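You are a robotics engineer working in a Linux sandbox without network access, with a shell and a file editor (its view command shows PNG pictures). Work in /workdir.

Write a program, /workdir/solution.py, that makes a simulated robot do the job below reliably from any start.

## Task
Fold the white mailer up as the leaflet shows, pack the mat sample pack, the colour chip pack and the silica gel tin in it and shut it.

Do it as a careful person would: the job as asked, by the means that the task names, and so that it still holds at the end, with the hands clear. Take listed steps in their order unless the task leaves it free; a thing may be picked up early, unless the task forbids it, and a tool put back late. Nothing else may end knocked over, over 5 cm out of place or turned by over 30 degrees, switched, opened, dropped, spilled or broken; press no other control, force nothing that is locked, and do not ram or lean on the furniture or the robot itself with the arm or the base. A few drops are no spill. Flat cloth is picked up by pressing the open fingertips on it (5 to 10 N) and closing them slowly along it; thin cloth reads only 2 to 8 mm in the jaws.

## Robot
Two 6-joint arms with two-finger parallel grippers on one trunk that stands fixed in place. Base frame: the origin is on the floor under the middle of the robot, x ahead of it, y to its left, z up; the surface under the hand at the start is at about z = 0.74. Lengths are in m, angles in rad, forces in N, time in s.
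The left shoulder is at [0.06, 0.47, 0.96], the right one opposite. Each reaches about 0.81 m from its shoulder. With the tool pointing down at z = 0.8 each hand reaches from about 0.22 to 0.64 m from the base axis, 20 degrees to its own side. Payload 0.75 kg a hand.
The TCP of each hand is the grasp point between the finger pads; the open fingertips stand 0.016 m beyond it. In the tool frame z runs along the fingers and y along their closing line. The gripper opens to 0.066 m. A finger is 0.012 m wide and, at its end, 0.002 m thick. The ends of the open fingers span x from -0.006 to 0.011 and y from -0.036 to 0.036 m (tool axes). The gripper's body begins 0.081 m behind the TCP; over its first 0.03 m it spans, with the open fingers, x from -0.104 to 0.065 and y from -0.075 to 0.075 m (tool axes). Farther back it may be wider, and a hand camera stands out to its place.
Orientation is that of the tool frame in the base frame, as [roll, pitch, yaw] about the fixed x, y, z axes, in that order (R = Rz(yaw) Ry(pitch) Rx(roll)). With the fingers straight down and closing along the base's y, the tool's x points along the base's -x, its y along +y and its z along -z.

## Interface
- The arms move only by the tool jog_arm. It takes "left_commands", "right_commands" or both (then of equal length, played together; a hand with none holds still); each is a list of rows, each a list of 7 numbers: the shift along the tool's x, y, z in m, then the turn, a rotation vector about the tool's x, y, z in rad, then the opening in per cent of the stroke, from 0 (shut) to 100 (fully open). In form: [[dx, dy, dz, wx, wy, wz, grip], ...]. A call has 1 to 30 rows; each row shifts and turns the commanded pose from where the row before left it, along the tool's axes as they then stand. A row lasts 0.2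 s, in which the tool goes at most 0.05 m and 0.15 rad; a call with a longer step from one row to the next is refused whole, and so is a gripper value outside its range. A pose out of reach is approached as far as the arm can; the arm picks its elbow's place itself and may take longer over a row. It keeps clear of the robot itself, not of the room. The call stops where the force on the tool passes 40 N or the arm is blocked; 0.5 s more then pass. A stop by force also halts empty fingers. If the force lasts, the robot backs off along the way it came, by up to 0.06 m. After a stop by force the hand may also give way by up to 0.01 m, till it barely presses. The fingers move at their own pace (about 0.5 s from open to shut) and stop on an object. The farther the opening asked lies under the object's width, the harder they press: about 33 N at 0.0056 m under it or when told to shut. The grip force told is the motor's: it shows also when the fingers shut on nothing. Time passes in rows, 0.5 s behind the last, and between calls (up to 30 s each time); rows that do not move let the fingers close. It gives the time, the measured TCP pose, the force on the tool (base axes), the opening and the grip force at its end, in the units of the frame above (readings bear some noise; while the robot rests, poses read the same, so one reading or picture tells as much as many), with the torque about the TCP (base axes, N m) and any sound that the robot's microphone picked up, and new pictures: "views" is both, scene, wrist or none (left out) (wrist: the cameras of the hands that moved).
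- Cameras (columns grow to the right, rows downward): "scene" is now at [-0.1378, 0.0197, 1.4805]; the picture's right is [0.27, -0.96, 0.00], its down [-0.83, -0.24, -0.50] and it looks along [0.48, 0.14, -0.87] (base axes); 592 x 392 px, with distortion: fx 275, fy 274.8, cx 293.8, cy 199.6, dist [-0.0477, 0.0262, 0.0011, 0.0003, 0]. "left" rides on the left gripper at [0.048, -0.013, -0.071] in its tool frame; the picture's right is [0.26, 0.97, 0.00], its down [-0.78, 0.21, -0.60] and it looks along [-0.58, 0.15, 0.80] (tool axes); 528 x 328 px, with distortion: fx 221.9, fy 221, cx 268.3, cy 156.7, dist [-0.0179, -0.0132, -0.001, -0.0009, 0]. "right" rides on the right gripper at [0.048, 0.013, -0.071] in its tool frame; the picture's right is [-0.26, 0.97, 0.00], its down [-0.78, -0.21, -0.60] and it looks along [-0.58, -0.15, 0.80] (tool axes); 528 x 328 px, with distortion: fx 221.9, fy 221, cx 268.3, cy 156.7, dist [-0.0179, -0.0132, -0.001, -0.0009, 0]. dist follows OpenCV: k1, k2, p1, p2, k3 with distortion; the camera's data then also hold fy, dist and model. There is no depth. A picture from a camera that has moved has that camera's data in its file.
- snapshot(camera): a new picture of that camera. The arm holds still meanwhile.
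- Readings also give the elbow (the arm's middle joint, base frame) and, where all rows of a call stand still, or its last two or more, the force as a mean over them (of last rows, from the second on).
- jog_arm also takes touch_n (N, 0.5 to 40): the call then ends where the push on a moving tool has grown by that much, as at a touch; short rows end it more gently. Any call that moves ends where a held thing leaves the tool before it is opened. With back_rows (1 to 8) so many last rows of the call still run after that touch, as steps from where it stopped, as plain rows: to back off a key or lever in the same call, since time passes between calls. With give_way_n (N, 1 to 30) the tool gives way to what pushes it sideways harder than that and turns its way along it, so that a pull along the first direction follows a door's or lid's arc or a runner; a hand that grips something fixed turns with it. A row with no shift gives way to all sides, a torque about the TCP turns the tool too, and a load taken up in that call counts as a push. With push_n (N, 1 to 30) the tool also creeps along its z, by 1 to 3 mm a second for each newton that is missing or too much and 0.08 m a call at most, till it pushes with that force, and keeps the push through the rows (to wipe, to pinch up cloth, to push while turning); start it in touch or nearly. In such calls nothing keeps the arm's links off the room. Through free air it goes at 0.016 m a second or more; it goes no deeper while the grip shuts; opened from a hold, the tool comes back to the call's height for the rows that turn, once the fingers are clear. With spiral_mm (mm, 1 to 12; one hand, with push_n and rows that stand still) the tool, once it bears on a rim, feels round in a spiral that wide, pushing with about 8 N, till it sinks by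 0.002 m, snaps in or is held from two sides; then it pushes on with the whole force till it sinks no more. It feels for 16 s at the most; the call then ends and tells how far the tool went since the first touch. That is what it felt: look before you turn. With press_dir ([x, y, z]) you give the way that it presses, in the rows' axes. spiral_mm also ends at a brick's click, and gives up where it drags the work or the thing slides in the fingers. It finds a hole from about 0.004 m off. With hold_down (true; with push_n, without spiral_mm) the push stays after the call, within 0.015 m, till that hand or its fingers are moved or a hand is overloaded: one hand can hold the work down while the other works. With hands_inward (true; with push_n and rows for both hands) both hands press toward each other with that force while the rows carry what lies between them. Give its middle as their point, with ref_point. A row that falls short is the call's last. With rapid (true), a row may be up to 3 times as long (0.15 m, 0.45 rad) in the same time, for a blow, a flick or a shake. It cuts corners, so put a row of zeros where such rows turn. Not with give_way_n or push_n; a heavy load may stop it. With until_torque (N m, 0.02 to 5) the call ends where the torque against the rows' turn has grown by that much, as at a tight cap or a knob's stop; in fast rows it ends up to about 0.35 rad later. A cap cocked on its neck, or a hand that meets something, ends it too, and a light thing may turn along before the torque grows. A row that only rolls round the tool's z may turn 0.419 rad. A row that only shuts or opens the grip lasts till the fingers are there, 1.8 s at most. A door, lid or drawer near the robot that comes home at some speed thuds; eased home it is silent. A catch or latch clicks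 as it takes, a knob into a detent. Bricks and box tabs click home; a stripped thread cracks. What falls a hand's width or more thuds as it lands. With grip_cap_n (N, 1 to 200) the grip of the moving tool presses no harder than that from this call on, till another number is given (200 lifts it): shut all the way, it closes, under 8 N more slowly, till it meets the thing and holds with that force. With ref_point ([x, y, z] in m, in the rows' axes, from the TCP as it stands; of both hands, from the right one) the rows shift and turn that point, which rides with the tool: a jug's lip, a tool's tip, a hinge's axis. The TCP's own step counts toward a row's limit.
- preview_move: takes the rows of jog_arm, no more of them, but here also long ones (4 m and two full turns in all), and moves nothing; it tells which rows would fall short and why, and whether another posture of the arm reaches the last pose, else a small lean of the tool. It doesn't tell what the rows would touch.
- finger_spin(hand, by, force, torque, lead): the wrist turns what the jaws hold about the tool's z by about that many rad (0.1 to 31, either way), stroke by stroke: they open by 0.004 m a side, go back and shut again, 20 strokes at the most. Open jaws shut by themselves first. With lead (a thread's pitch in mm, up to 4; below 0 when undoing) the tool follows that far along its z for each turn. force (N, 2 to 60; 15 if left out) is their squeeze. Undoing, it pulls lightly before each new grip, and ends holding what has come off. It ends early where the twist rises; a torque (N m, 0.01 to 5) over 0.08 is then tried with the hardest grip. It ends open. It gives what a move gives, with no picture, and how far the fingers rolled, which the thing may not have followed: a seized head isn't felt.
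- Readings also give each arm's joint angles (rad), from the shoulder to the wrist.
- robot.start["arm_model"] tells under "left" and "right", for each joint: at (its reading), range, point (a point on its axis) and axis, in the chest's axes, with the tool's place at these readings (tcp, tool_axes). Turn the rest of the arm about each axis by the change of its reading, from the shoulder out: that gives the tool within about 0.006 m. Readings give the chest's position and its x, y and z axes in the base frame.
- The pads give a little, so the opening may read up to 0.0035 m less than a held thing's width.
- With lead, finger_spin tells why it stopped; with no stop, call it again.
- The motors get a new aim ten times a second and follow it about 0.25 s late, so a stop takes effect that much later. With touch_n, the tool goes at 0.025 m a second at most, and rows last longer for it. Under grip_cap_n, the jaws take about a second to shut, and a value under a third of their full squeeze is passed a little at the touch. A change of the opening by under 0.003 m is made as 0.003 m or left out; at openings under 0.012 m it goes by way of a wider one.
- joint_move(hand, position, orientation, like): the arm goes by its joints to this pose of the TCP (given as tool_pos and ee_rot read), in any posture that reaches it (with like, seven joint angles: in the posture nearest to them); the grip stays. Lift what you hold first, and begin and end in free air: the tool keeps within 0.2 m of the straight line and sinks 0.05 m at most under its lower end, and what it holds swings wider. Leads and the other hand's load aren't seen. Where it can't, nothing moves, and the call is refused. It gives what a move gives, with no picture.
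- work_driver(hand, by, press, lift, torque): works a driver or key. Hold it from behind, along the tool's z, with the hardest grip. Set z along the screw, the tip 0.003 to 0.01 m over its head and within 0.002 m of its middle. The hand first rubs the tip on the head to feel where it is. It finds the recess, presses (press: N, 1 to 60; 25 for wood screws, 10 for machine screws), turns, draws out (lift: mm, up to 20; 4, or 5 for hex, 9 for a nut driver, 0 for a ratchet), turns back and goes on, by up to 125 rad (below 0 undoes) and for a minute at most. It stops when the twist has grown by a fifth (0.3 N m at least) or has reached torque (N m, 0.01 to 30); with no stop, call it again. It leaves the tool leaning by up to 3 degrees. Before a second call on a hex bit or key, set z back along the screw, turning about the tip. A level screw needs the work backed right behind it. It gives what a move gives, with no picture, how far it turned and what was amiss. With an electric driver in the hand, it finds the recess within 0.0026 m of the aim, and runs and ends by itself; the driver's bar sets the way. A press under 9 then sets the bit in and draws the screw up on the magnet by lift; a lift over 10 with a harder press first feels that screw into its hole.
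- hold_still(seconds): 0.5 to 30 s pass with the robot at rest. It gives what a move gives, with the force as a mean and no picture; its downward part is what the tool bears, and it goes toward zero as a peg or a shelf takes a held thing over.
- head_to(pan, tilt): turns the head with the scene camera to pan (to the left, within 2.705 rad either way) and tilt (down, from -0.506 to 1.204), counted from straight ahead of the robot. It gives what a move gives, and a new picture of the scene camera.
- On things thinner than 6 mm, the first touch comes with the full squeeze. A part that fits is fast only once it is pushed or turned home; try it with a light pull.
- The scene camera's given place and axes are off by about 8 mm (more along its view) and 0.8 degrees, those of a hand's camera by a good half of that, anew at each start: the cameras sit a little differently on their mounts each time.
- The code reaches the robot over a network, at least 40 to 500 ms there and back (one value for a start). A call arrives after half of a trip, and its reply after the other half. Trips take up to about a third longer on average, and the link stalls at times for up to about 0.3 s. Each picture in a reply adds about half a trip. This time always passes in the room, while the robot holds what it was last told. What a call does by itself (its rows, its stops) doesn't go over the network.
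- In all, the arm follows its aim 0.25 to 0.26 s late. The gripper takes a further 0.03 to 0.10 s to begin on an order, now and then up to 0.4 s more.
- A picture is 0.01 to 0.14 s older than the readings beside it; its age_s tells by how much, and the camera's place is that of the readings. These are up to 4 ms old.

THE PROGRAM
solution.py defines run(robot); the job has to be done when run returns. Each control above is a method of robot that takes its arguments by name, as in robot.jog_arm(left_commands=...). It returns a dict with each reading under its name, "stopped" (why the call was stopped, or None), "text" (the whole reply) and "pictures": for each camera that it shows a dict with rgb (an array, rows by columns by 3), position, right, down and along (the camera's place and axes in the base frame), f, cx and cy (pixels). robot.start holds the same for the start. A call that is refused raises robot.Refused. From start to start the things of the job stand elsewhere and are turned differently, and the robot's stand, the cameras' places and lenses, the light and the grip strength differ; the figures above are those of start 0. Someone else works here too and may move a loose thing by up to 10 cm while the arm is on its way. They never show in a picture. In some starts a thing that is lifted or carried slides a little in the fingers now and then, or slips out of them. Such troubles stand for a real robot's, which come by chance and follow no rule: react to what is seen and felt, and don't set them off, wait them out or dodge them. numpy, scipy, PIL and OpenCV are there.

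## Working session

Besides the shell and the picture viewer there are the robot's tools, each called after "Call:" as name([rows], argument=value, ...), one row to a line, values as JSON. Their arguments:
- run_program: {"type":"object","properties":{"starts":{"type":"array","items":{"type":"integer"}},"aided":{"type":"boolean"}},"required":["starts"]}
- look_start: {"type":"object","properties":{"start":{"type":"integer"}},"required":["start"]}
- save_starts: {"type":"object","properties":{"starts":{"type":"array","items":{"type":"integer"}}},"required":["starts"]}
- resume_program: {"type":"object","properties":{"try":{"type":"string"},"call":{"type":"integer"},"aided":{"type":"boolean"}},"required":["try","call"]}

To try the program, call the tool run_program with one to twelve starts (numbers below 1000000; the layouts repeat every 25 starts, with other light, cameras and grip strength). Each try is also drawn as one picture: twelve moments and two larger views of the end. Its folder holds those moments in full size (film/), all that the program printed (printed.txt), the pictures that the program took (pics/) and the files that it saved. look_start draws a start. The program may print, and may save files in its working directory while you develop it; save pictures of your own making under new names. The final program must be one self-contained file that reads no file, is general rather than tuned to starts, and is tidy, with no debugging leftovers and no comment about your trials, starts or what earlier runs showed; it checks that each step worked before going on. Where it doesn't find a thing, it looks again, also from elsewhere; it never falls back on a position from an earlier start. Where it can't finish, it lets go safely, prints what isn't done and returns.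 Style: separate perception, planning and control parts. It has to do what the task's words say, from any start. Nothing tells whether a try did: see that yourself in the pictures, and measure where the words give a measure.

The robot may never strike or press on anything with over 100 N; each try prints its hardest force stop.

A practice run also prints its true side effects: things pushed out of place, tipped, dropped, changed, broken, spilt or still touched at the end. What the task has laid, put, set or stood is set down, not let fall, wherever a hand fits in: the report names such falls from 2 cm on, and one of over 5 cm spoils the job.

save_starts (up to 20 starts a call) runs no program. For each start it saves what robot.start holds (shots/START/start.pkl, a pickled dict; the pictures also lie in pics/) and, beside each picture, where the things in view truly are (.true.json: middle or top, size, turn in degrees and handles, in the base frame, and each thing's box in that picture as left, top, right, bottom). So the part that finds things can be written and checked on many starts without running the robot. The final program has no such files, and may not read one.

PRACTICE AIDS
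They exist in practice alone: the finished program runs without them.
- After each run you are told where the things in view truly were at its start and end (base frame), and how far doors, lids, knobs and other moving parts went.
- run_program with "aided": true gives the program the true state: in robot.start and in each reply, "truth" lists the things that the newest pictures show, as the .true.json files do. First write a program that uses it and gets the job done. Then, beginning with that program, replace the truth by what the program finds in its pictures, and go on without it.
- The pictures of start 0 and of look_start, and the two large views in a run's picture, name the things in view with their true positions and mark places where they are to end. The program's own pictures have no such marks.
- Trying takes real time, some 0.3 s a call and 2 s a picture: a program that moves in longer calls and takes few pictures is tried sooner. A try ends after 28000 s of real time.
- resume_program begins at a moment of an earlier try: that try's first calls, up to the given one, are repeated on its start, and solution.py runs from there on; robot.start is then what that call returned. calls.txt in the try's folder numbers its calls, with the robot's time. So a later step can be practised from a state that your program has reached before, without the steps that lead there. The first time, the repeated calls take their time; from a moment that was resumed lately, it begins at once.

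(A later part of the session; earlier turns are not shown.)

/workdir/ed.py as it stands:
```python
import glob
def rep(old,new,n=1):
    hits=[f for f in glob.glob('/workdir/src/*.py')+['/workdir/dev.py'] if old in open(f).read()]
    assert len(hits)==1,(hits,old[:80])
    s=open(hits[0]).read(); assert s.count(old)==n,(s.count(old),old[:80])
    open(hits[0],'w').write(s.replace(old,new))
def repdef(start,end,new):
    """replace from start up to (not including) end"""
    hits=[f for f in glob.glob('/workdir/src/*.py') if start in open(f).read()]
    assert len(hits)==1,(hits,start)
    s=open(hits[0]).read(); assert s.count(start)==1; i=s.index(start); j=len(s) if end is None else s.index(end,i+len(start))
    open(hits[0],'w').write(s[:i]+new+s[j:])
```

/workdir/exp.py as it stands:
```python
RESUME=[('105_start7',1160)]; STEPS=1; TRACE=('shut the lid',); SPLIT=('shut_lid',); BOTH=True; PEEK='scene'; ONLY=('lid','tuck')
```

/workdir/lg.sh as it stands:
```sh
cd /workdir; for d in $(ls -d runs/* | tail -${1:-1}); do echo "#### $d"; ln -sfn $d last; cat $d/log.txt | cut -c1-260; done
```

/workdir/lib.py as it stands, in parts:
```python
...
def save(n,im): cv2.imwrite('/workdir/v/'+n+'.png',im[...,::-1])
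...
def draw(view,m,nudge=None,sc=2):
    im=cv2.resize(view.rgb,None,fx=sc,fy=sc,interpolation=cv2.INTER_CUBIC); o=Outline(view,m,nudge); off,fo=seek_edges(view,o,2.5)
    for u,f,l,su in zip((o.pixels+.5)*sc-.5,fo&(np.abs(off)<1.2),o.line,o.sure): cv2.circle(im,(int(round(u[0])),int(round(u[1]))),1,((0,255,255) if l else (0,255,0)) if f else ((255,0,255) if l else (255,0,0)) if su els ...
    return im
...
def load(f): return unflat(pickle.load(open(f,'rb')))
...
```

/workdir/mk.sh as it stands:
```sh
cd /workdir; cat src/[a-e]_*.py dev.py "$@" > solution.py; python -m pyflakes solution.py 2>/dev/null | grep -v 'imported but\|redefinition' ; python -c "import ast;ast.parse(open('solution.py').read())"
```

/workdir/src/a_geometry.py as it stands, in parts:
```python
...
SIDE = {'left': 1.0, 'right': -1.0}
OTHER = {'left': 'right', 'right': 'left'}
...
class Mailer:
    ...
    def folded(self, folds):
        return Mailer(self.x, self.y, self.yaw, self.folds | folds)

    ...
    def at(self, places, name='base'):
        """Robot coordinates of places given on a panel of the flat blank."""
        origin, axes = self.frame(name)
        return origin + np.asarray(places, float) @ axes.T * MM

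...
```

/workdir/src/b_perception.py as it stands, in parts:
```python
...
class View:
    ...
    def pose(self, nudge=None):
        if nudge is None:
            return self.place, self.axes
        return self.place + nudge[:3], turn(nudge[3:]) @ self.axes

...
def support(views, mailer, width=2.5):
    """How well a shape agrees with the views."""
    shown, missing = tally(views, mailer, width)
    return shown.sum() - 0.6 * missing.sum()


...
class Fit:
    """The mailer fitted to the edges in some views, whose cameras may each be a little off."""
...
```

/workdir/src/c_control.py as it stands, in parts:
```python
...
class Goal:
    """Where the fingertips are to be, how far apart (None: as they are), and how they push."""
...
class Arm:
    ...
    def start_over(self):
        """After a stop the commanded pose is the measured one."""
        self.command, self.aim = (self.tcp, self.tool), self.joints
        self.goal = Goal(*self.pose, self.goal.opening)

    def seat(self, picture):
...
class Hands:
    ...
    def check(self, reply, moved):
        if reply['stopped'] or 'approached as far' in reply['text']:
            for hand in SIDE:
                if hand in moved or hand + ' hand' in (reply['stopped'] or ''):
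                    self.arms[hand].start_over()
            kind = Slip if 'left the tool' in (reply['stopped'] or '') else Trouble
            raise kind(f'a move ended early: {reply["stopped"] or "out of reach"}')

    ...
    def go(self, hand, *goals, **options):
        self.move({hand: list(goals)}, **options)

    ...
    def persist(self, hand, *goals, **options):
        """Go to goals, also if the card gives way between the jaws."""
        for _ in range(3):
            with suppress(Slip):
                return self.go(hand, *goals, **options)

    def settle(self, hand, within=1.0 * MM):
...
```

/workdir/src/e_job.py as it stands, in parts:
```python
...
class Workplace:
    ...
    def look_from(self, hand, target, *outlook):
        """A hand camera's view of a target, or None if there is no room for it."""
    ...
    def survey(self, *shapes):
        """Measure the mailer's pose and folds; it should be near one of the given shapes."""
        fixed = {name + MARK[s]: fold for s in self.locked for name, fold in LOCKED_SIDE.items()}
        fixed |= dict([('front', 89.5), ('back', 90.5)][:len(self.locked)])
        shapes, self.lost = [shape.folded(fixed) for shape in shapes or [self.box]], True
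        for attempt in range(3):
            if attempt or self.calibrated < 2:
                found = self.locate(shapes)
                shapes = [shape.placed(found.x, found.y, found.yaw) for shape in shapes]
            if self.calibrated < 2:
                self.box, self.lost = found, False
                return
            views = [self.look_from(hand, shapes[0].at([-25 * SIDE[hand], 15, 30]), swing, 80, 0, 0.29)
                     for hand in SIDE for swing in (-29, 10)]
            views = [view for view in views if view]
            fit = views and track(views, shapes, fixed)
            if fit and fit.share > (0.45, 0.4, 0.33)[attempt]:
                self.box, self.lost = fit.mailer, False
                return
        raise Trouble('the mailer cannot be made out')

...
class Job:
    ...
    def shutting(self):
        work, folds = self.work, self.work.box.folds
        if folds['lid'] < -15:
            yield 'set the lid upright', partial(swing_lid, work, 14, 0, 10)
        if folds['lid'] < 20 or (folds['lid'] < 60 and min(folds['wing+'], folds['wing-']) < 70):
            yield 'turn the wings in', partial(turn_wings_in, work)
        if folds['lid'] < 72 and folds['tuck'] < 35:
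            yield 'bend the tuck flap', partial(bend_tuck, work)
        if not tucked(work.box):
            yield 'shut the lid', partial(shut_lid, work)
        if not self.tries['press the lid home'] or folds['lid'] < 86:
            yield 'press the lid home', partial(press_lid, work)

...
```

```bash
cd /workdir; python - <<'E'
from ed import *
rep("""            for hand in SIDE:
                if hand in moved or hand + ' hand' in (reply['stopped'] or ''):
                    self.arms[hand].start_over()
""","""            for hand in SIDE if reply['stopped'] else moved:
                self.arms[hand].start_over()
""")
rep("""        \"\"\"After a stop the commanded pose is the measured one.\"\"\"
        self.command, self.aim = (self.tcp, self.tool), self.joints
        self.goal = Goal(*self.pose, self.goal.opening)
""","""        \"\"\"After a stop of either hand, the commanded pose is the measured one.\"\"\"
        self.command, self.aim = (self.tcp, self.tool), self.joints
        self.goal = self.goal and Goal(*self.pose, self.goal.opening)
""")
rep("""        \"\"\"Go to goals, also if the card gives way between the jaws.\"\"\"
        for _ in range(3):
            with suppress(Slip):
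                return self.go(hand, *goals, **options)
""","""        \"\"\"Go to goals, also if the card gives way between the jaws; that stop eases the other hand's hold.\"\"\"
        hold = self.arms[OTHER[hand]].goal
        for _ in range(3):
            try:
                return self.go(hand, *goals, **options)
            except Slip:
                self.go(OTHER[hand], hold)
""")
E
sh mk.sh exp.py; grep -h "press lid" runs/{09,10}*/log.txt | cut -c1-200; sed -n '/^class Fit/,/^class Calibration/p' src/b_perception.py
```

```text
914 press lid home 17s:  [432,-11,-85,t0] B=91 F=89 lid=91 tuck=88 w+=89 w-=89 | d(-4,-4,-1) w+:81 i+:93 362/483
1019 press lid home 19s:  [425,-11,-94,t0] B=91 F=89 lid=92 tuck=88 w+=89 w-=89 | d(1,-0,-1) lid:96 w+:84 i-:93 358/497
823 press lid home 18s:  [420,-6,-89,t0] B=91 F=89 lid=92 tuck=88 w+=89 w-=89 | d(1,-5,-1) i+:93 301/517
980 press lid home 21s:  [423,-7,-92,t0] B=91 F=89 lid=92 tuck=88 w+=89 w-=89 | d(-8,0,-1) i+:93 338/557
1238 press lid home 20s:  [421,-10,-91,t0] B=91 F=89 lid=91 tuck=88 w+=89 w-=89 | d(1,2,-0) i+:93 295/516
1325 press lid home 18s:  [426,9,-94,t0] B=91 F=89 lid=92 tuck=88 w+=88 w-=88 | d(-5,5,0) lid:85 339/491
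1338 press lid home 18s:  [426,9,-94,t0] B=91 F=89 lid=92 tuck=88 w+=88 w-=88 | d(-4,5,0)  340/474
1313 press lid home 20s:  [426,2,-90,t0] B=91 F=89 lid=91 tuck=88 w+=89 w-=89 | d(4,-1,-1) i+:93 293/486
1086 press lid home 22s:  [414,-8,-91,t0] B=91 F=89 lid=92 tuck=88 w+=89 w-=89 | d(3,3,-1)  298/498
1241 press lid home 20s:  [435,-12,-90,t0] B=91 F=89 lid=91 tuck=88 w+=89 w-=89 | d(-7,4,-0) lid:85 i+:93 251/437
1254 press lid home 18s:  [435,-12,-90,t0] B=91 F=89 lid=92 tuck=88 w+=89 w-=89 | d(-7,3,-0) lid:85 i+:93 261/433
1268 press lid home 19s:  [435,-11,-90,t0] B=91 F=89 lid=92 tuck=88 w+=89 w-=89 | d(-6,3,-0) lid:85 i+:93 257/432
1282 press lid home 21s:  [435,-11,-90,t0] B=91 F=89 lid=92 tuck=88 w+=89 w-=89 | d(-6,3,-0) lid:85 i+:93 259/435
1090 press lid home 21s:  [429,-16,-89,t0] B=91 F=89 lid=91 tuck=88 w+=89 w-=89 | d(-1,6,1) lid:87 i+:93 i-:93 292/495
class Fit:
    """The mailer fitted to the edges in some views, whose cameras may each be a little off."""

    def __init__(self, views, mailer, loose=(), doubt=(5 * MM, 0.05), widths=(8, 5, 3, 2.5), fold_doubt=12.0):
        def model(values):
            folds = {name: mailer.folds[name] + change for name, change in zip(loose, values[3:])}
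            return mailer.folded(folds).placed(*(values[:3] + [mailer.x, mailer.y, mailer.yaw]))

        def nudges(values):
            return values[3 + len(loose):].reshape(-1, 6)

        def residuals(values):
            frames = model(values).frames()
            return np.concatenate([
                np.sum((view.project(WIRE.placed(frames, chosen), nudge) - targets) * normals, 1)
                for view, nudge, (chosen, targets, normals) in zip(views, nudges(values), matches)])

        sigmas = np.concatenate([[doubt[0], doubt[0], doubt[1]], [fold_doubt] * len(loose),
                                 *[np.repeat(view.doubt, 3) for view in views]])
        values = np.zeros(len(sigmas))
        for width in widths:
            matches, self.expected = [], 0
            for view, nudge in zip(views, nudges(values)):
                outline = Outline(view, model(values), nudge)
                offsets, found = seek_edges(view, outline, width)
                targets = outline.pixels + (offsets - outline.shifts)[:, None] * outline.normals
                matches.append((outline.chosen[found], targets[found], outline.normals[found]))
                self.expected += np.sum(outline.sure | found)
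            values, self.information = solve(residuals, values, sigmas, width / 4, 2)
        self.mailer, self.nudges = model(values), nudges(values)
        self.views = [view.nudged(nudge) for view, nudge in zip(views, self.nudges)]
        self.agreeing = int(np.sum(np.abs(residuals(values)) < 1.2))
        self.share = self.agreeing / max(self.expected, 100)


FOLD_RANGES = {'lid': (-70, 92), 'front ear': (-40, 115), 'back ear': (-40, 115),
               'front': (0, 100), 'back': (0, 100), 'outer': (0, 95)}


def scanned(views, mailer, name):
    """The mailer with one crease at the fold that agrees best with the views."""
    low, high = FOLD_RANGES.get(name.rstrip('+-'), (0, 115))
    expected, step = mailer.folds[name], 3.0 if name in ('back', 'lid') else 5.0
    folds = np.r_[np.arange(expected, low - step, -step), np.arange(expected + step, high + step, step)]
    merits = [support(views, mailer.folded({name: fold}), 3.5) - 5 * min(abs(fold - expected) / 15, 1) for fold in folds]
    return mailer.folded({name: folds[np.argmax(merits)]})


def track(views, shapes, fixed):
    """The fit of the mailer that is known to be near one of these shapes. The fixed creases are not doubted."""
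    worked = [name for name in shapes[0].folds if np.ptp([shape.folds[name] for shape in shapes]) > 6]
    tucked_ears = [name for name in PANELS if ' ear' in name and min(shape.folds[name] for shape in shapes) > 68]
    fit = max((Fit(views, shape, worked, (12 * MM, 0.08), (18, 10, 6, 4), 4.0) for shape in shapes),
              key=lambda option: support(option.views, option.mailer, 3.5))
    for _ in range(2):
        mailer, (shown, missing) = fit.mailer, tally(fit.views, fit.mailer)
        doubted = [name for name, good, bad in zip(PANELS, shown, missing)
                   if name not in ('base', *fixed, *tucked_ears) and (name in worked or bad > 5 + good)]
        for name in doubted:
            mailer = scanned(fit.views, mailer, name)
        loose = [name for name, fold in mailer.folds.items() if name not in fixed and (abs(fold) > 3 or name in worked)]
        unchanged = all(abs(mailer.folds[name] - fit.mailer.folds[name]) < 8 for name in doubted)
        fit, worked = Fit(views, mailer, loose, widths=(6, 4, 3, 2.5), fold_doubt=5.0), []
        if unchanged:
            break
    return fit


# ------------------------------------------------------- fitting packs and fingers to their edges

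def seek_hull(view, corners, image, width, least, nudge=None, wanted=lambda i, j: True):
    """Where an image falls off most steeply near the outline of a convex body.

    Gives for each find the body's point as a mix of its corners, the pixel and the normal; and the number sought.
    """
    pixels, steps = view.project(corners, nudge), np.arange(-width, width + 0.1, 0.25)
    hull = cv2.convexHull(pixels.astype(np.float32), returnPoints=False)[:, 0]
    mixes, normals = [np.zeros((0, len(corners)))], [np.zeros((0, 2))]
    for i, j in zip(hull, np.roll(hull, -1)):
        length = np.linalg.norm(pixels[j] - pixels[i])
        if wanted(i, j) and length < 2000:
            parts = np.arange(3, length - 2.5, 2.5)[:, None] / length
            mixes.append((1 - parts) * np.eye(len(corners))[i] + parts * np.eye(len(corners))[j])
            normal = unit(pixels[j] - pixels[i])[::-1] * [1, -1]
            normals.append(np.tile(normal * np.sign(normal @ (pixels[i] - pixels.mean(0))), (len(parts), 1)))
    mixes, normals = np.vstack(mixes), np.vstack(normals)
    line = view.project(mixes @ corners, nudge)[:, None] + steps[:, None] * normals[:, None]
    profile, shown = view.sample(image, line), view.inside(line, 0).all(1)
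    falls = profile[:, :-4] - profile[:, 4:]
    found = shown & (falls.max(1) > least)
    return mixes[found], line[np.arange(len(line)), falls.argmax(1) + 2][found], normals[found], len(mixes)


def fit_pack(view, pack):
    """A pack fitted to its outline, or None if that does not show. Of the tin only the label is seen."""
    def model(values):
        return pack.placed(*(values + [pack.x, pack.y, pack.yaw]))

    def corners(values):
        return model(values).cloud()[1::2] if pack.name == TIN else model(values).cloud()

    def residuals(values):
        return np.sum((view.project(mixes @ corners(values)) - targets) * normals, 1)

    glare = 5 * (view.pale - 0.55)
    image, values = np.clip(np.maximum(pack_colour(view, pack.name), glare), -1.0, 3.0), np.zeros(3)
    pixel = view.picture['f'] * MM / np.linalg.norm(pack.origin - view.place)
    for width in np.maximum(np.array([8, 5, 3]) * pixel, 2.5):
        mixes, targets, normals, sought = seek_hull(view, corners(values), image, width, 0.25)
        clear = view.sample(view.hidden, targets + 3 * normals) < 0.5
        mixes, targets, normals = mixes[clear], targets[clear], normals[clear]
        if len(mixes) < 6:
            return None
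        values = solve(residuals, values, np.array([6 * MM, 6 * MM, 0.12]), width / 4)[0]
    return model(values) if np.sum(np.abs(residuals(values)) < max(1.2, 1.5 * pixel)) > 0.4 * sought else None


def measure_pack(view, pack, mailer):
    """A pack's exact pose, or None if it is not near its last place."""
    rough = find_pack(view, pack.name, mailer, pack)
    return rough and fit_pack(view, rough)


def fit_fingers(view, opening):
    """The nudge of a hand's camera that lays the open fingers on their outline.

    The view's pose is given in the tool frame. Gives the nudge and its information.
    """
    dark = -gaussian_filter(np.minimum(view.rgb.max(2), 0.55 * view.white[2]).astype(np.float32), 0.8)
    nudge, sigmas = np.zeros(6), np.repeat([3.5 * MM, 0.006], 3)
    for width in (16, 10, 6, 3, 3):
        finds = []
        for corners in (finger_corners(opening, side) for side in (1, -1)):
            mixes, *edges, _ = seek_hull(view, corners, dark, width, 14, nudge, lambda i, j: min(i, j) < 4)
            finds.append((mixes @ corners, *edges))
        points, targets, normals = map(np.vstack, zip(*finds))
        if len(points) < 30:
            return np.zeros(6), np.diag(sigmas ** -2.0)
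        nudge, information = solve(lambda n: np.sum((view.project(points, n) - targets) * normals, 1),
                                   nudge, sigmas, width / 3)
    return nudge, information


# ----------------------------------------------------------------------- calibrating a hand

class Calibration:
```

Call:
resume_program(try="105_start7", call=1160, aided=true)

```text
start 7: the program ran to its end; ended at 2150 s after 53 calls; force stops 0; side effects: none; picture: runs/112_start7/film.png
truly, at the start (base frame, m): white mailer middle [0.354, 0.041, 0.741], turned -92.0 degrees; mat sample pack middle [0.621, -0.254, 0.748], turned 118.0 degrees; white mailer inside top [0.358, 0.041, 0.743], turned -92.0 degrees; colour chip pack middle [0.417, 0.331, 0.748], turned -97.0 degrees; silica gel tin middle [0.554, 0.305, 0.748], turned -56.0 degrees; white mailer left inner wall middle [0.36, 0.237, 0.741], turned to 0.0 degrees (shut 90.0, open 0.0); white mailer right front ear middle [0.269, -0.075, 0.741], turned to -0.0 degrees (shut 90.0, open 0.0); white mailer right outer wall middle [0.351, -0.088, 0.741], turned to -0.0 degrees (shut 90.0, open 0.0); white mailer left wall top middle [0.359, 0.204, 0.741], turned to 0.0 degrees (shut 90.0, open 0.0); white mailer right wall top middle [0.35, -0.122, 0.741], turned to 0.0 degrees (shut 90.0, open 0.0); white mailer right inner wall middle [0.349, -0.155, 0.741], turned to 0.0 degrees (shut 90.0, open 0.0); white mailer front wall middle [0.272, 0.043, 0.741], turned to -0.0 degrees (shut 90.0, open 0.0); white mailer left back ear middle [0.439, 0.156, 0.741], turned to 0.0 degrees (shut 90.0, open 0.0); white mailer left outer wall middle [0.358, 0.17, 0.741], turned to -0.0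 degrees (shut 90.0, open 0.0); white mailer left lid wing middle [0.522, 0.145, 0.741], turned to 0.0 degrees (shut 90.0, open 0.0); white mailer right back ear middle [0.433, -0.079, 0.741], turned to 0.0 degrees (shut 90.0, open 0.0)
truly, at the end (base frame, m): white mailer left wall top middle [0.418, 0.095, 0.803], turned to 81.4 degrees (shut 90.0, open 0.0); white mailer left lid wing middle [0.418, 0.087, 0.782], turned to 88.9 degrees (shut 90.0, open 0.0); white mailer left outer wall middle [0.418, 0.098, 0.772], turned to 89.6 degrees (shut 90.0, open 0.0); white mailer right wall top middle [0.422, -0.095, 0.803], turned to 87.7 degrees (shut 90.0, open 0.0); white mailer left inner wall middle [0.418, 0.091, 0.774], turned to 97.9 degrees (shut 90.0, open 0.0); white mailer right front ear middle [0.392, -0.096, 0.771], turned to 89.4 degrees (shut 90.0, open 0.0); white mailer tuck flap middle [0.37, -0.001, 0.778], turned to 92.3 degrees (shut 90.0, open 0.0); white mailer right lid wing middle [0.421, -0.088, 0.782], turned to 88.9 degrees (shut 90.0, open 0.0); white mailer front wall middle [0.367, -0.001, 0.772], turned to 89.2 degrees (shut 90.0, open 0.0); white mailer right outer wall middle [0.422, -0.099, 0.772], turned to 89.5 degrees (shut 90.0, open 0.0); white mailer lid middle [0.42, 0.0, 0.804], turned to 87.2 degrees (shut 90.0, open 0.0); white mailer back wall middle [0.472, 0.001, 0.772], turned to 91.2 degrees (shut 90.0, open 0.0)
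truly, parts that move: white mailer left inner wall turns from 90 (shut) to 0 (open) degrees: 0 at the start, 0 to 97.9 on the way, 97.9 at the end; white mailer right front ear turns from 90 (shut) to 0 (open) degrees: -0 at the start, -0 to 89.5 on the way, 89.4 at the end; white mailer right outer wall turns from 90 (shut) to 0 (open) degrees: -0 at the start, -0 to 89.5 on the way, 89.5 at the end; white mailer left wall top turns from 90 (shut) to 0 (open) degrees: 0 at the start, 0 to 81.4 on the way, 81.4 at the end; white mailer right wall top turns from 90 (shut) to 0 (open) degrees: 0 at the start, 0 to 87.7 on the way, 87.7 at the end; white mailer right inner wall turns from 90 (shut) to 0 (open) degrees: 0 at the start, 0 to 91.6 on the way, 91.6 at the end; white mailer front wall turns from 90 (shut) to 0 (open) degrees: -0 at the start, -0 to 89.6 on the way, 89.2 at the end; white mailer left back ear turns from 90 (shut) to 0 (open) degrees: 0 at the start, 0 to 0 on the way, 0 at the end
```

```bash
cd /workdir; sh lg.sh 1 | tail -22
```

```text
    - 1183 [ 10 -27 114] r e[1 3 1] F[-5 2 0] o51.5 g0.8 l e[0 0 0] F[-2 3 21] o65.8 g0.0 [420,1,-89,t0] lid=46 tuck=85
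    - 1184 [ 10 -27 112] r e[1 3 1] F[-4 1 3] o48.8 g0.7 l e[0 0 0] F[-1 2 21] o65.8 g0.0 [420,1,-89,t0] lid=47 tuck=88
    - 1185 [ 10 -27 111] r e[1 3 1] F[-4 1 2] o48.8 g0.8 l e[0 0 0] F[-1 3 20] o65.8 g0.2 [420,1,-89,t0] lid=48 tuck=91
    - 1186 [ 10 -27 109] r e[1 3 1] F[-4 1 2] o45.0 g0.5 l e[0 0 0] F[-1 2 21] o65.8 g0.0 [420,1,-89,t0] lid=48 tuck=96
    - 1187 [ 10 -27 107] r e[1 5 1] F[-4 1 1] o45.0 g1.1 l e[0 0 0] F[-1 3 20] o65.8 g0.0 [420,1,-89,t0] lid=48 tuck=101
    - 1188 [ 10 -26 106] r e[1 4 3] F[-4 1 1] o41.3 g0.7 l e[0 0 0] F[-2 2 20] o65.8 g0.1 [420,1,-89,t0] lid=48 tuck=104
    - 1189 [ 10 -26 104] r e[1 5 3] F[-5 1 1] o38.7 g1.8 l e[0 0 0] F[-1 2 21] o65.8 g0.1 [420,1,-89,t0] lid=49 tuck=107
    - 1190 [ 10 -26 102] r e[1 5 3] F[-3 -1 1] o36.0 g1.0 l e[0 0 0] F[-2 2 20] o65.8 g0.0 [420,1,-89,t0] lid=50 tuck=112
    - 1191 [ 10 -26  99] r e[1 6 3] F[-1 -2 3] o35.7 g0.5 l e[0 0 0] F[-2 1 20] o65.8 g0.0 [420,1,-89,t0] lid=51 tuck=116
    - 1192 [ 10 -26  97] r e[1 7 4] F[1 -3 4] o31.0 g0.7 l e[0 0 0] F[-1 2 18] o65.8 g0.1 [420,1,-89,t0] lid=52 tuck=123
    - 1193 [ 10 -28  92] r e[2 7 6] F[-1 -1 3] o31.5 g2.2 l e[0 0 0] F[-2 2 21] o65.8 g0.0 [420,1,-89,t0] lid=55 tuck=122
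    - 1194 [ 10 -30  88] r e[2 9 6] F[-1 -1 4] o33.0 g2.9 l e[0 0 0] F[-2 1 20] o65.8 g0.1 [420,1,-89,t0] lid=56 tuck=124
    - 1195 [ 10 -32  83] r e[2 9 7] F[0 -2 4] o33.0 g3.0 l e[0 0 0] F[-1 3 19] o65.8 g0.1 [420,1,-89,t0] lid=59 tuck=124
    - 1196 [ 10 -38  81] r e[2 5 1] F[-1 0 0] o38.5 g1.9 l e[1 0 0] F[-2 1 20] o65.8 g0.0 [420,1,-89,t0] lid=66 tuck=105
    - 1197 [ 10 -43  80] r e[3 3 0] F[4 0 3] o46.0 g2.0 l e[1 0 0] F[-2 1 20] o65.8 g0.1 [420,1,-89,t0] lid=70 tuck=104
    - 1198 [ 10 -45  74] r e[1 4 3] F[1 2 5] o46.0 g1.4 l e[1 0 0] F[-1 2 20] o65.8 g0.1 [420,1,-89,t0] lid=72 tuck=103
    - 1199 [ 10 -47  67] r e[1 4 2] F[-1 2 4] o49.3 g1.0 l e[1 0 0] F[-1 2 20] o65.8 g0.0 [420,1,-89,t0] lid=76 tuck=101
    - 1200 [ 10 -48  61] r e[2 5 2] F[-1 1 4] o49.3 g1.4 l e[1 0 0] F[-1 2 20] o65.8 g0.1 [420,1,-89,t0] lid=81 tuck=98
    - 1201 [ 10 -49  55] r e[1 5 2] F[0 0 5] o52.5 g0.8 l e[1 0 0] F[-3 2 20] o65.8 g0.0 [420,1,-89,t0] lid=85 tuck=94
1160 shut lid 63s:  [420,0,-89,t0] B=91 F=89 lid=87 tuck=92 w+=89 w-=89 | d(0,-4,-0) i-:93 413/706
stop before press the lid home 1213
calls 1213 time 63 cpu 5
```

```bash
cd /workdir; cat lib.py; ls runs/105_start20/survey*.pkl | tail -5; ls -d runs/*/ | while read d; do grep -l "press lid" $d/log.txt 2>/dev/null; done; sed -n '/^class Outline/,/^class Fit/p' src/b_perception.py
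```

```text
import pickle,time,json,glob,sys
for _f in sorted(glob.glob('/workdir/src/[a-e]_*.py')): exec(compile(open(_f).read(),_f,'exec'))
np.set_printoptions(precision=1,suppress=True,linewidth=200)
def save(n,im): cv2.imwrite('/workdir/v/'+n+'.png',im[...,::-1])
def seat_of(r,h):
    P=np.array(r[h+'_tool_pos']);S=Rotation.from_euler('xyz',r[h+'_ee_rot']).as_matrix();c,R=given_pose(r['pictures'][h])
    return inverse(h,P,S),(S.T@(c-P),S.T@R)
def draw(view,m,nudge=None,sc=2):
    im=cv2.resize(view.rgb,None,fx=sc,fy=sc,interpolation=cv2.INTER_CUBIC); o=Outline(view,m,nudge); off,fo=seek_edges(view,o,2.5)
    for u,f,l,su in zip((o.pixels+.5)*sc-.5,fo&(np.abs(off)<1.2),o.line,o.sure): cv2.circle(im,(int(round(u[0])),int(round(u[1]))),1,((0,255,255) if l else (0,255,0)) if f else ((255,0,255) if l else (255,0,0)) if su else (0,0,255),-1)
    return im
TN={'front wall':'front','back wall':'back','lid':'lid','tuck flap':'tuck'}
for _w,_m in (('left','-'),('right','+')):
    for _a,_b in (('outer wall','outer'),('wall top','top'),('inner wall','inner'),('front ear','front ear'),('back ear','back ear'),('lid wing','wing')): TN[f'{_w} {_a}']=_b+_m
def true_folds(T): return {TN[t['name'][13:]]:t['now'] for t in T or [] if t['name'][13:] in TN and 'now' in t}
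def true_pose(T): return next(((*t['centre'][:2],np.radians(t['yaw'])) for t in T or [] if t['name']=='white mailer'),None)
exec(open('/workdir/hand.py').read())
def load_view(f):
    d=pickle.load(open(f,'rb')); v=View(d['picture'],d['place'],d['axes'],d['doubt']); b=d['box']; return v,Mailer(*b),d
def unflat(o):
    if isinstance(o,Counter): return o
    if isinstance(o,dict): return {k:unflat(v) for k,v in o.items()}
    if type(o) is tuple and len(o)==5 and isinstance(o[0],str) and o[0]=='VIEW': return View(*o[1:])
    if type(o) is tuple and len(o)==3 and isinstance(o[0],str) and o[0]=='OBJ':
        x=object.__new__(globals()[o[1]]); x.__dict__.update(unflat(o[2])); return x
    if type(o) in (list,tuple): return type(o)(unflat(v) for v in o)
    return o
def load(f): return unflat(pickle.load(open(f,'rb')))
def load_work(run,n):
    s=load(f'/workdir/runs/{run}/mark{n}.pkl'); W=object.__new__(Workplace); W.__dict__.update(s['work']); c=Calibration(); c.__dict__.update(s['cal']); W.cal=c
    W.arms={h:Arm(h,c) for h in SIDE}
    for h,a in W.arms.items(): a.__dict__.update(s['arms'][h])
    W.F,W.P=s['F'],s['P']
    return W
def pic(f):
    j=json.load(open(f[:-4]+'.json')); j['rgb']=cv2.imread(f)[...,::-1].copy(); return j
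def cl(h,g,box,others=(),skip=('base',)):
    pts=np.vstack([box.at(p.points,n) for n,p in PANELS.items() if n not in skip]+list(others))
    pts=pts[pts[:,2]>TABLE+.012]
    T=Travel(h,g.opening,pts); T.boxes=T.boxes[2:]
    return round(T.clearance(g.tip,g.axes,0)*1000)
def hand_view(W,f):
    h='left' if 'left' in f else 'right'; p=pic(f); seat=next(s[2] for S in W.cal.series for s in S if s[0]==h)
    c,R=given_pose(p); T=R@seat[1].T; q=inverse(h,c-T@seat[0],T,1); return W.cal.view(h,p,q,seat)
runs/105_start20/survey783.pkl
runs/105_start20/survey846.pkl
runs/105_start20/survey873.pkl
runs/105_start20/survey910.pkl
runs/105_start20/survey965.pkl
runs/086_start5//log.txt
runs/087_start4//log.txt
runs/093_start1//log.txt
runs/093_start3//log.txt
runs/093_start8//log.txt
runs/093_start9//log.txt
runs/101_start11//log.txt
runs/101_start17//log.txt
runs/105_start12//log.txt
runs/105_start13//log.txt
runs/105_start20//log.txt
runs/105_start24//log.txt
class Outline:
    """The edges of the mailer that a view should show: steps from card to table, and dark lines on card."""

    def __init__(self, view, mailer, nudge=None):
        frames, (place, camera) = mailer.frames(), view.pose(nudge)
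        points, axes = WIRE.placed(frames), frames[1][WIRE.panel]
        outward, across = np.einsum('nij,nj->ni', axes, WIRE.outward), axes[:, :, 2]
        pixels = view.project(points, nudge)
        tangents = view.project(points + np.cross(across, outward) * MM, nudge) - pixels
        normals = unit(tangents)[:, ::-1] * [1, -1]
        scale = view.picture['f'] / np.maximum((points - place) @ camera[:, 2], 0.01)
        thickness = np.where(WIRE.slot[:, None], outward * 5, across * CARD) * MM
        half = np.abs(np.sum((view.project(points + thickness / 2, nudge) - pixels) * normals, 1))
        half = np.where(WIRE.cut, half, scale * CARD / 2 * MM)
        dark = WIRE.slot | (WIRE.cut & (np.sum((place - points) * outward, 1) > 0))
        sidestep = normals @ camera[:, :2].T * ((half + 2.5) / scale)[:, None]
        hits = WIRE.hits(frames, place, np.vstack([points, points - sidestep, points + sidestep]))
        hits = hits.reshape(len(PANELS), 3, -1)
        _, behind, ahead = np.isfinite(hits).any(0)
        for own in (WIRE.panel, WIRE.partner):
            hits[own, :, np.arange(len(points))] = np.inf
        covered = (1 - hits.min(0)) * view.picture['f'] / scale > np.array([[4], [25], [25]]) * MM
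        seen = view.inside(pixels, 6) & ~covered.any(0) & (np.linalg.norm(tangents, axis=1) > 0.25 * scale * MM)
        line = behind & ahead & dark & (half > 0.45)
        self.chosen = np.flatnonzero(seen & (line | (behind != ahead)) & (view.sample(view.hidden, pixels) < 0.5))
        self.line, self.normals = line[self.chosen], (normals * np.where(behind, 1, -1)[:, None])[self.chosen]
        self.shifts = np.where(line, 0, np.where(dark, -half, half))[self.chosen]
        self.pixels = pixels[self.chosen] + self.shifts[:, None] * self.normals
        rays = points[self.chosen] - place
        ground = place + rays * ((TABLE - place[2]) / np.minimum(rays[:, 2], -1e-6))[:, None]
        self.sure = self.line | ((np.abs(ground[:, 0] - 0.45) < 0.24) & (np.abs(ground[:, 1]) < 0.5))


def seek_edges(view, outline, width):
    """Along each normal of an outline: the offset at which its edge shows, and whether it does."""
    steps = np.arange(-width - 3, width + 3.01, 0.5)
    line = outline.pixels[:, None] + steps[:, None] * outline.normals[:, None]
    beside = outline.normals[:, None, ::-1] * [1, -1]
    pale = (view.sample(view.pale, line + beside) + view.sample(view.pale, line - beside)) / 2
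    card, wood = view.sample(view.card, line) > 0.5, view.sample(view.wood, line) > 0.5
    falls = (pale[:, 5:-7] - pale[:, 7:-5]) / 0.045 * (card[:, :-12] & wood[:, 12:])
    banks = np.minimum(pale[:, :-12], pale[:, 12:])
    dips = (banks - pale[:, 6:-6]) / (0.04 + 0.1 * np.maximum(banks, 0)) * (card[:, :-12] & card[:, 12:])
    response, offsets = np.where(outline.line[:, None], dips, falls), steps[6:-6]
    best = np.argmax(response * (1 - 0.4 * (offsets / width) ** 2), 1)
    rows, index = np.arange(len(best)), np.clip(best, 1, len(offsets) - 2)
    before, peak, after = (response[rows, index + k] for k in (-1, 0, 1))
    found = (peak > 1) & (best == index) & (peak >= np.maximum(before, after))
    return offsets[index] + 0.25 * (before - after) / np.minimum(before - 2 * peak + after, -1e-6), found


def tally(views, mailer, width=2.5):
    """For each panel, how many of its edge points show, and how many should and do not."""
    shown, missing = np.zeros((2, len(PANELS)))
    for view in views:
        outline = Outline(view, mailer)
        offsets, found = seek_edges(view, outline, width)
        np.add.at(shown, WIRE.panel[outline.chosen], found * (1 - 0.6 * (offsets / width) ** 2))
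        np.add.at(missing, WIRE.panel[outline.chosen], ~found & outline.sure)
    return shown, missing


def support(views, mailer, width=2.5):
    """How well a shape agrees with the views."""
    shown, missing = tally(views, mailer, width)
    return shown.sum() - 0.6 * missing.sum()


def solve(residuals, values, sigmas, scale, rounds=3):
    """Robust least squares about zero priors. Gives the values and their information."""
    for _ in range(rounds):
        errors = residuals(values)
        slopes = np.column_stack([(residuals(values + probe) - errors) / 0.02
                                  for probe in np.diag(sigmas * 0.02)])
        weights = 1 / (1 + (errors / scale) ** 2) / max(scale, 0.8) ** 2
        information = slopes.T @ (slopes * weights[:, None]) + np.eye(len(values))
        values = values - sigmas * np.linalg.solve(information, slopes.T @ (weights * errors) + values / sigmas)
    return values, information / np.outer(sigmas, sigmas)


class Fit:
```

```bash
cd /workdir; cat > t.py <<'E'
from lib import *
d=load('runs/105_start20/survey1254.pkl'); b=d['got']; print({k:round(v) for k,v in b.folds.items()})
f=Fit(d['views'],b,[],widths=(3,2.5))
ims=[draw(v,f.mailer)[120:560,200:900] for v in f.views]
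save('a',np.vstack([np.hstack(ims[:2]),np.hstack(ims[2:4])]))
for fn in sorted(glob.glob('runs/{101,105}*/survey*.pkl'.replace('{101,105}','1[01]'))):
    d=load(fn)
    if not d['step'].startswith(('press','shut')): continue
    b=d['got']; out=[]
    for lid in (75,80,83,86,89,92):
        m=b.folded({'lid':lid,'tuck':180-lid}); f=Fit(d['views'],m,[],widths=(4,3,2.5)); out.append(int(support(f.views,f.mailer)))
    print(fn[5:],d['step'][:5],round(d['F']['lid']),round(b.folds['lid']),out)
E
python t.py
```

```text
{'front': 90, 'back': 90, 'lid': 85, 'tuck': 91, 'front ear+': 90, 'back ear+': 90, 'wing+': 91, 'outer+': 90, 'top+': 86, 'inner+': 93, 'front ear-': 90, 'back ear-': 90, 'wing-': 89, 'outer-': 90, 'top-': 86, 'inner-': 93}Traceback (most recent call last):
  File "/workdir/t.py", line 5, in <module>
    save('a',np.vstack([np.hstack(ims[:2]),np.hstack(ims[2:4])]))
                                           ~~~~~~~~~^^^^^^^^^^
    return _nx.concatenate(arrs, 1, dtype=dtype, casting=casting)
           ~~~~~~~~~~~~~~~^^^^^^^^^^^^^^^^^^^^^^^^^^^^^^^^^^^^^^^
ValueError: need at least one array to concatenate
```

View /workdir/v/a.png

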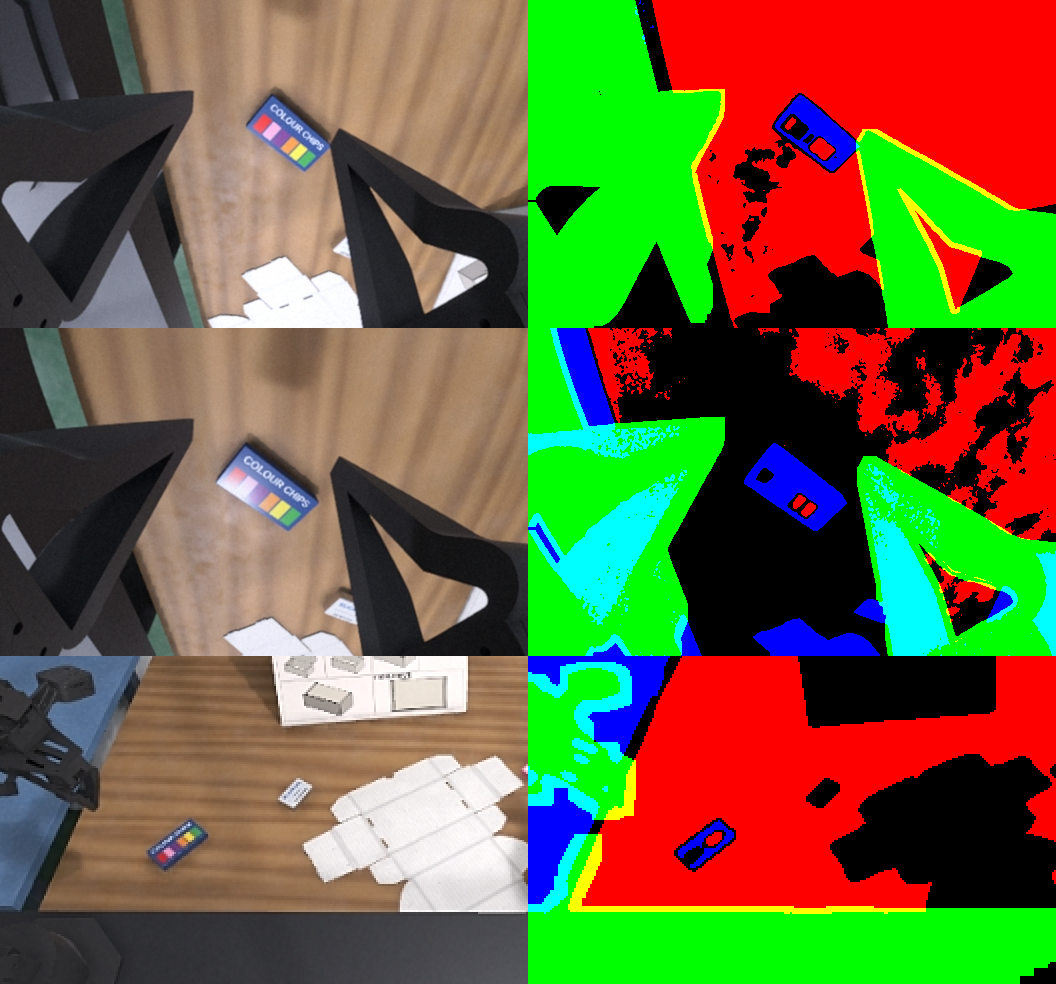

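```bash
cd /workdir; sed -i "s/^save('a'.*/print(len(ims)); save('a',np.hstack(ims[:2]))/" t.py; python t.py
```

```text
{'front': 90, 'back': 90, 'lid': 85, 'tuck': 91, 'front ear+': 90, 'back ear+': 90, 'wing+': 91, 'outer+': 90, 'top+': 86, 'inner+': 93, 'front ear-': 90, 'back ear-': 90, 'wing-': 89, 'outer-': 90, 'top-': 86, 'inner-': 93}
2
101_start11/survey1238.pkl shut  90 89 [254, 310, 344, 309, 326, 312]
101_start11/survey1253.pkl press 91 90 [150, 157, 186, 177, 174, 169]
101_start17/survey1206.pkl shut  71 70 [319, 286, 275, 228, 237, 246]
101_start17/survey1255.pkl shut  92 98 [411, 436, 462, 457, 483, 484]
101_start17/survey1338.pkl press 92 85 [199, 237, 285, 276, 301, 284]
101_start17/survey1350.pkl press 92 89 [219, 205, 271, 265, 286, 296]
104_start17/survey1209.pkl shut  89 91 [241, 277, 308, 328, 343, 328]
105_start12/survey1313.pkl shut  87 90 [292, 319, 362, 379, 354, 324]
105_start12/survey1326.pkl press 91 89 [173, 174, 219, 223, 195, 209]
105_start13/survey1086.pkl shut  86 89 [329, 328, 353, 378, 335, 349]
105_start13/survey1099.pkl press 92 89 [198, 212, 224, 189, 213, 210]
105_start20/survey1241.pkl shut  90 91 [248, 310, 359, 370, 316, 357]
105_start20/survey1254.pkl press 91 85 [180, 172, 234, 192, 171, 197]
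105_start20/survey1268.pkl press 92 85 [158, 194, 217, 195, 221, 205]
105_start20/survey1282.pkl press 92 85 [166, 197, 216, 221, 188, 219]
105_start20/survey1294.pkl press 92 85 [184, 201, 212, 206, 184, 177]
105_start24/survey1090.pkl shut  89 91 [229, 285, 290, 354, 300, 315]
105_start24/survey1105.pkl press 91 87 [174, 183, 229, 230, 181, 219]
105_start7/survey1214.pkl shut  57 58 [72, 80, 77, 51, 35, 51]
105_start7/survey1263.pkl shut  64 66 [68, 53, 62, 57, 38, 54]
105_start7/survey1312.pkl shut  64 66 [106, 116, 94, 88, 74, 82]
111_start7/survey1215.pkl shut  56 57 [78, 82, 79, 55, 51, 67]
112_start7/survey1213.pkl shut  87 90 [261, 248, 269, 355, 321, 312]
```

View /workdir/v/a.png

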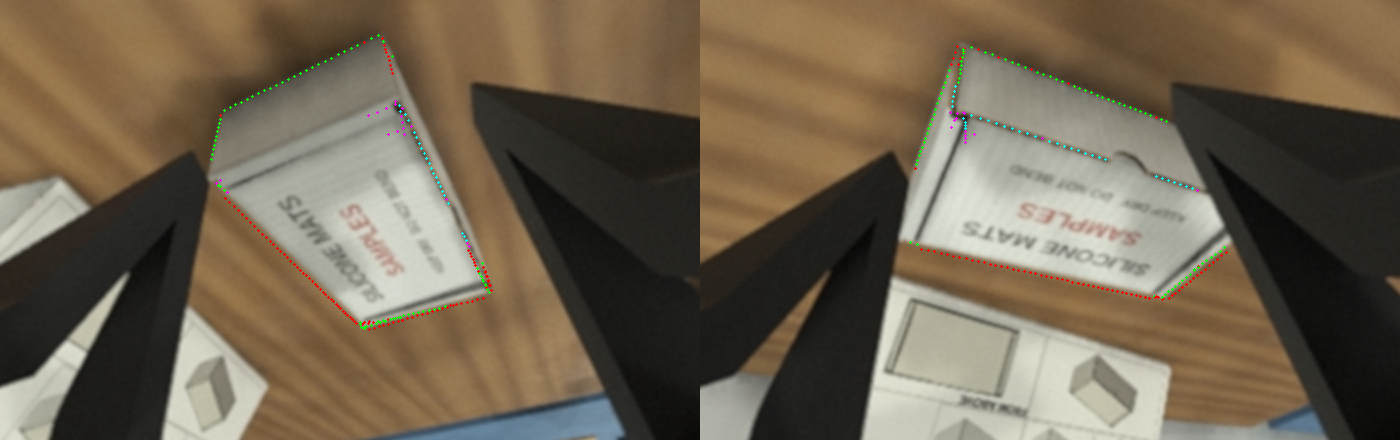

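```bash
cd /workdir; cat > t.py <<'E'
import pickle,glob,collections,numpy as np
C=collections.Counter()
for fn in sorted(glob.glob('runs/105*/survey*.pkl')):
    d=pickle.load(open(fn,'rb')); C[d['step'],len(d['views'])]+=1
print([(k,v) for k,v in C.items() if k[1]<4], sum(C.values()))
E
python t.py; sed -n '/^def parked/,/^def finger_ends/p' src/d_planning.py
```

```text
[(('shut the lid', 3), 7), (('press the lid home', 2), 7), (('raise the front wall', 3), 12), (('find the mailer again', 3), 1)] 153
def parked(hand):
    return Goal([0.27, 0.42 * SIDE[hand], 0.98], pointing(-25 * SIDE[hand], 85))


def choose_bend(hand, goals):
    """The wrist's bend with which a path can be followed, and the room that it leaves to the limits."""
    steps = goals[:1] + [between(a, b, share) for a, b in zip(goals, goals[1:]) for share in spaced(
        0, 1, 1 / max(1, np.linalg.norm(b.tip - a.tip) / 0.02, np.linalg.norm(turn_of(a.axes.T @ b.axes)) / 0.08))]
    best = (1, -1.0)
    for bend in (1, -1):
        qs = [posture(hand, step.tip, step.axes, bend) for step in steps]
        if all(q is not None for q in qs) and np.abs(np.diff(qs, axis=0)).max(initial=0) < 0.9:
            qs = np.array(qs)
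            room = min(np.min(qs - Q_MIN), np.min(Q_MAX - qs), np.abs(qs[:, 4]).min())
            best = max(best, (bend, room if bend > 0 else 0.15 * room), key=lambda option: option[1])
    return best


def hand_cloud(hand, tip, axes, opening):
    return tip + np.vstack([box_points(*box, 0.025) for box in hand_boxes(hand, opening)]) @ axes.T


LEAN = 0.25         # the leaflet leans back by at least this part of the height


def leaflet_cloud(bounds):
    return np.array([[x + LEAN * height, y, TABLE + height]
                     for x, y in bounds[::2] if x < 0.85 for height in np.arange(0, 0.28, 0.03)]).reshape(-1, 3)


class Travel:
    """Plans joint moves that keep a hand clear of some points, the table and the robot's deck."""

    MARGIN = 0.03
    DECK = (0.215, 0.835)         # the deck ends at this x, and this is its top

    def __init__(self, hand, opening, obstacles, load=0.0):
        self.hand, self.obstacles, self.boxes = hand, obstacles, hand_boxes(hand, opening)
        if load:
            self.boxes = np.vstack([self.boxes, [[(-load, -0.03, -0.012), (load, 0.03, 0.008)]]])
        self.corners = np.vstack([box_points(*box, 1.0) for box in self.boxes])

    def clearance(self, tip, axes, floor=TABLE + 0.012):
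        corners, points = tip + self.corners @ axes.T, (self.obstacles - tip) @ axes
        points = points[np.linalg.norm(points - [0, 0, -0.1], axis=1) < 0.19][:, None]
        apart = np.maximum(self.boxes[:, 0] - points, points - self.boxes[:, 1])
        apart = np.linalg.norm(np.maximum(apart, 0), axis=2) + np.minimum(apart.max(2), 0)
        return min(apart.min(initial=1.0), corners[:, 2].min() - floor,
                   np.maximum(corners[:, 0] - self.DECK[0], corners[:, 2] - self.DECK[1]).min())

    def risk(self, start, end):
        """The cost of one move between two postures: one, and more for coming close or swinging wide."""
        shares = np.r_[0, spaced(0, 1, 0.09 / max(np.abs(end - start)[:3].max() * 2, np.abs(end - start).max(), 0.3))]
        poses = [forward(self.hand, start + share * (end - start)) for share in shares]
        places = np.array([place for place, _ in poses])
        astray = np.linalg.norm(places - places[0] - shares[:, None] * (places[-1] - places[0]), axis=1).max()
        if astray > 0.17 or places[:, 2].min() < min(places[0, 2], places[-1, 2]) - 0.04:
            return 1e4
        gaps = np.array([self.clearance(place + axes @ TIP, axes) for place, axes in poses])
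        wanted = np.clip(min(gaps[0], gaps[-1]) - 0.002, 0.015, self.MARGIN)
        return 1 + np.sum(np.maximum(wanted - gaps, 0) ** 2) / (5 * MM) ** 2

    def around(self, goal, bend):
        """Stations near a goal, farther from the work, each with its posture and the risk between the two."""
        side, home = SIDE[self.hand], posture(self.hand, goal.tip, goal.axes, bend)
        stations = []
        for shift in ((0, 0, 0.07), (0, 0.08 * side, 0.05), (-0.02, 0.03 * side, 0.15), (-0.04, 0.14 * side, 0.14),
                      (-0.08, 0.08 * side, 0.22)):
            station = goal.but(shift)
            q = posture(self.hand, station.tip, station.axes, bend)
            if home is not None and q is not None:
                stations.append(([(station, bend)], q, self.risk(home, q)))
        return stations

    def plan(self, joints, goal, bend, detour=False):
        """Goals with their wrist bends that lead from a posture to a goal; with detour, by the parking place."""
        end, rest = posture(self.hand, goal.tip, goal.axes, bend), parked(self.hand)
        if end is None:
            raise Trouble(f'the {self.hand} hand does not reach {np.round(goal.tip, 3)}')
        if not detour and self.risk(joints, end) < 1.5:
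            return [(goal, bend)]
        place, axes = forward(self.hand, joints)
        exits = [([], joints, 0.0)] + self.around(Goal(place + axes @ TIP, axes), np.copysign(1, joints[4]))
        entries = [([], end, 0.0)] + self.around(goal, bend)
        middle = posture(self.hand, rest.tip, rest.axes)
        out, into = (min([(risk + self.risk(q, middle), legs) for legs, q, risk in stations], key=lambda o: o[0])
                     for stations in (exits, entries))
        best = (out[0] + into[0], out[1] + [(rest, 1)] + into[1])
        for (first, start, risk), (last, stop, more) in [(a, b) for a in exits for b in entries if not detour]:
            if risk + more + 1 < best[0]:
                best = min(best, (risk + more + self.risk(start, stop), first + last), key=lambda option: option[0])
        return best[1] + [(goal, bend)]


def viewpoint(hand, target, swing, elevation, roll, distance):
    """A goal from which the hand's camera looks at a target, or as near to it as is in reach."""
    side = SIDE[hand]
    axes = pointing(bearing(hand, target) + swing * side, elevation, roll * side)
    eye = target - distance * axes @ [-0.577, 0.153 * side, 0.802]
    tip = eye + axes @ (TIP - [0.048, -0.013 * side, -0.071])
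    tip[2] = max(tip[2], TABLE + 0.09)
    for _ in range(20):
        q = posture(hand, tip, axes)
        if q is not None and q[2] > 0.45 and q[4] > 0.25:
            return Goal(tip, axes)
        tip[:2] += 0.015 * unit(shoulder(hand)[:2] - tip[:2])
    return None


def finger_ends(axes, opening, sides=(1, -1)):
```

```bash
cd /workdir; python - <<'E'
from ed import *
rep("""            views = [self.look_from(hand, shapes[0].at([-25 * SIDE[hand], 15, 30]), swing, 80, 0, 0.29)
                     for hand in SIDE for swing in (-29, 10)]
""","""            hands = sorted(SIDE, key=lambda hand: np.linalg.norm(self.arms[hand].pose[0] - shapes[0].origin))
            views = [self.look_from(hand, shapes[0].at([-25 * SIDE[hand], 15, 30]), swing, 80, 0, 0.29)
                     for hand in hands for swing in (-29, 10)]
""")
rep("""or folds['lid'] < 86:""","""or folds['lid'] < 82:""")
E
cat > exp.py <<'E'
MAXFAIL=5
E
sh mk.sh exp.py
```

```text
(no output)
```

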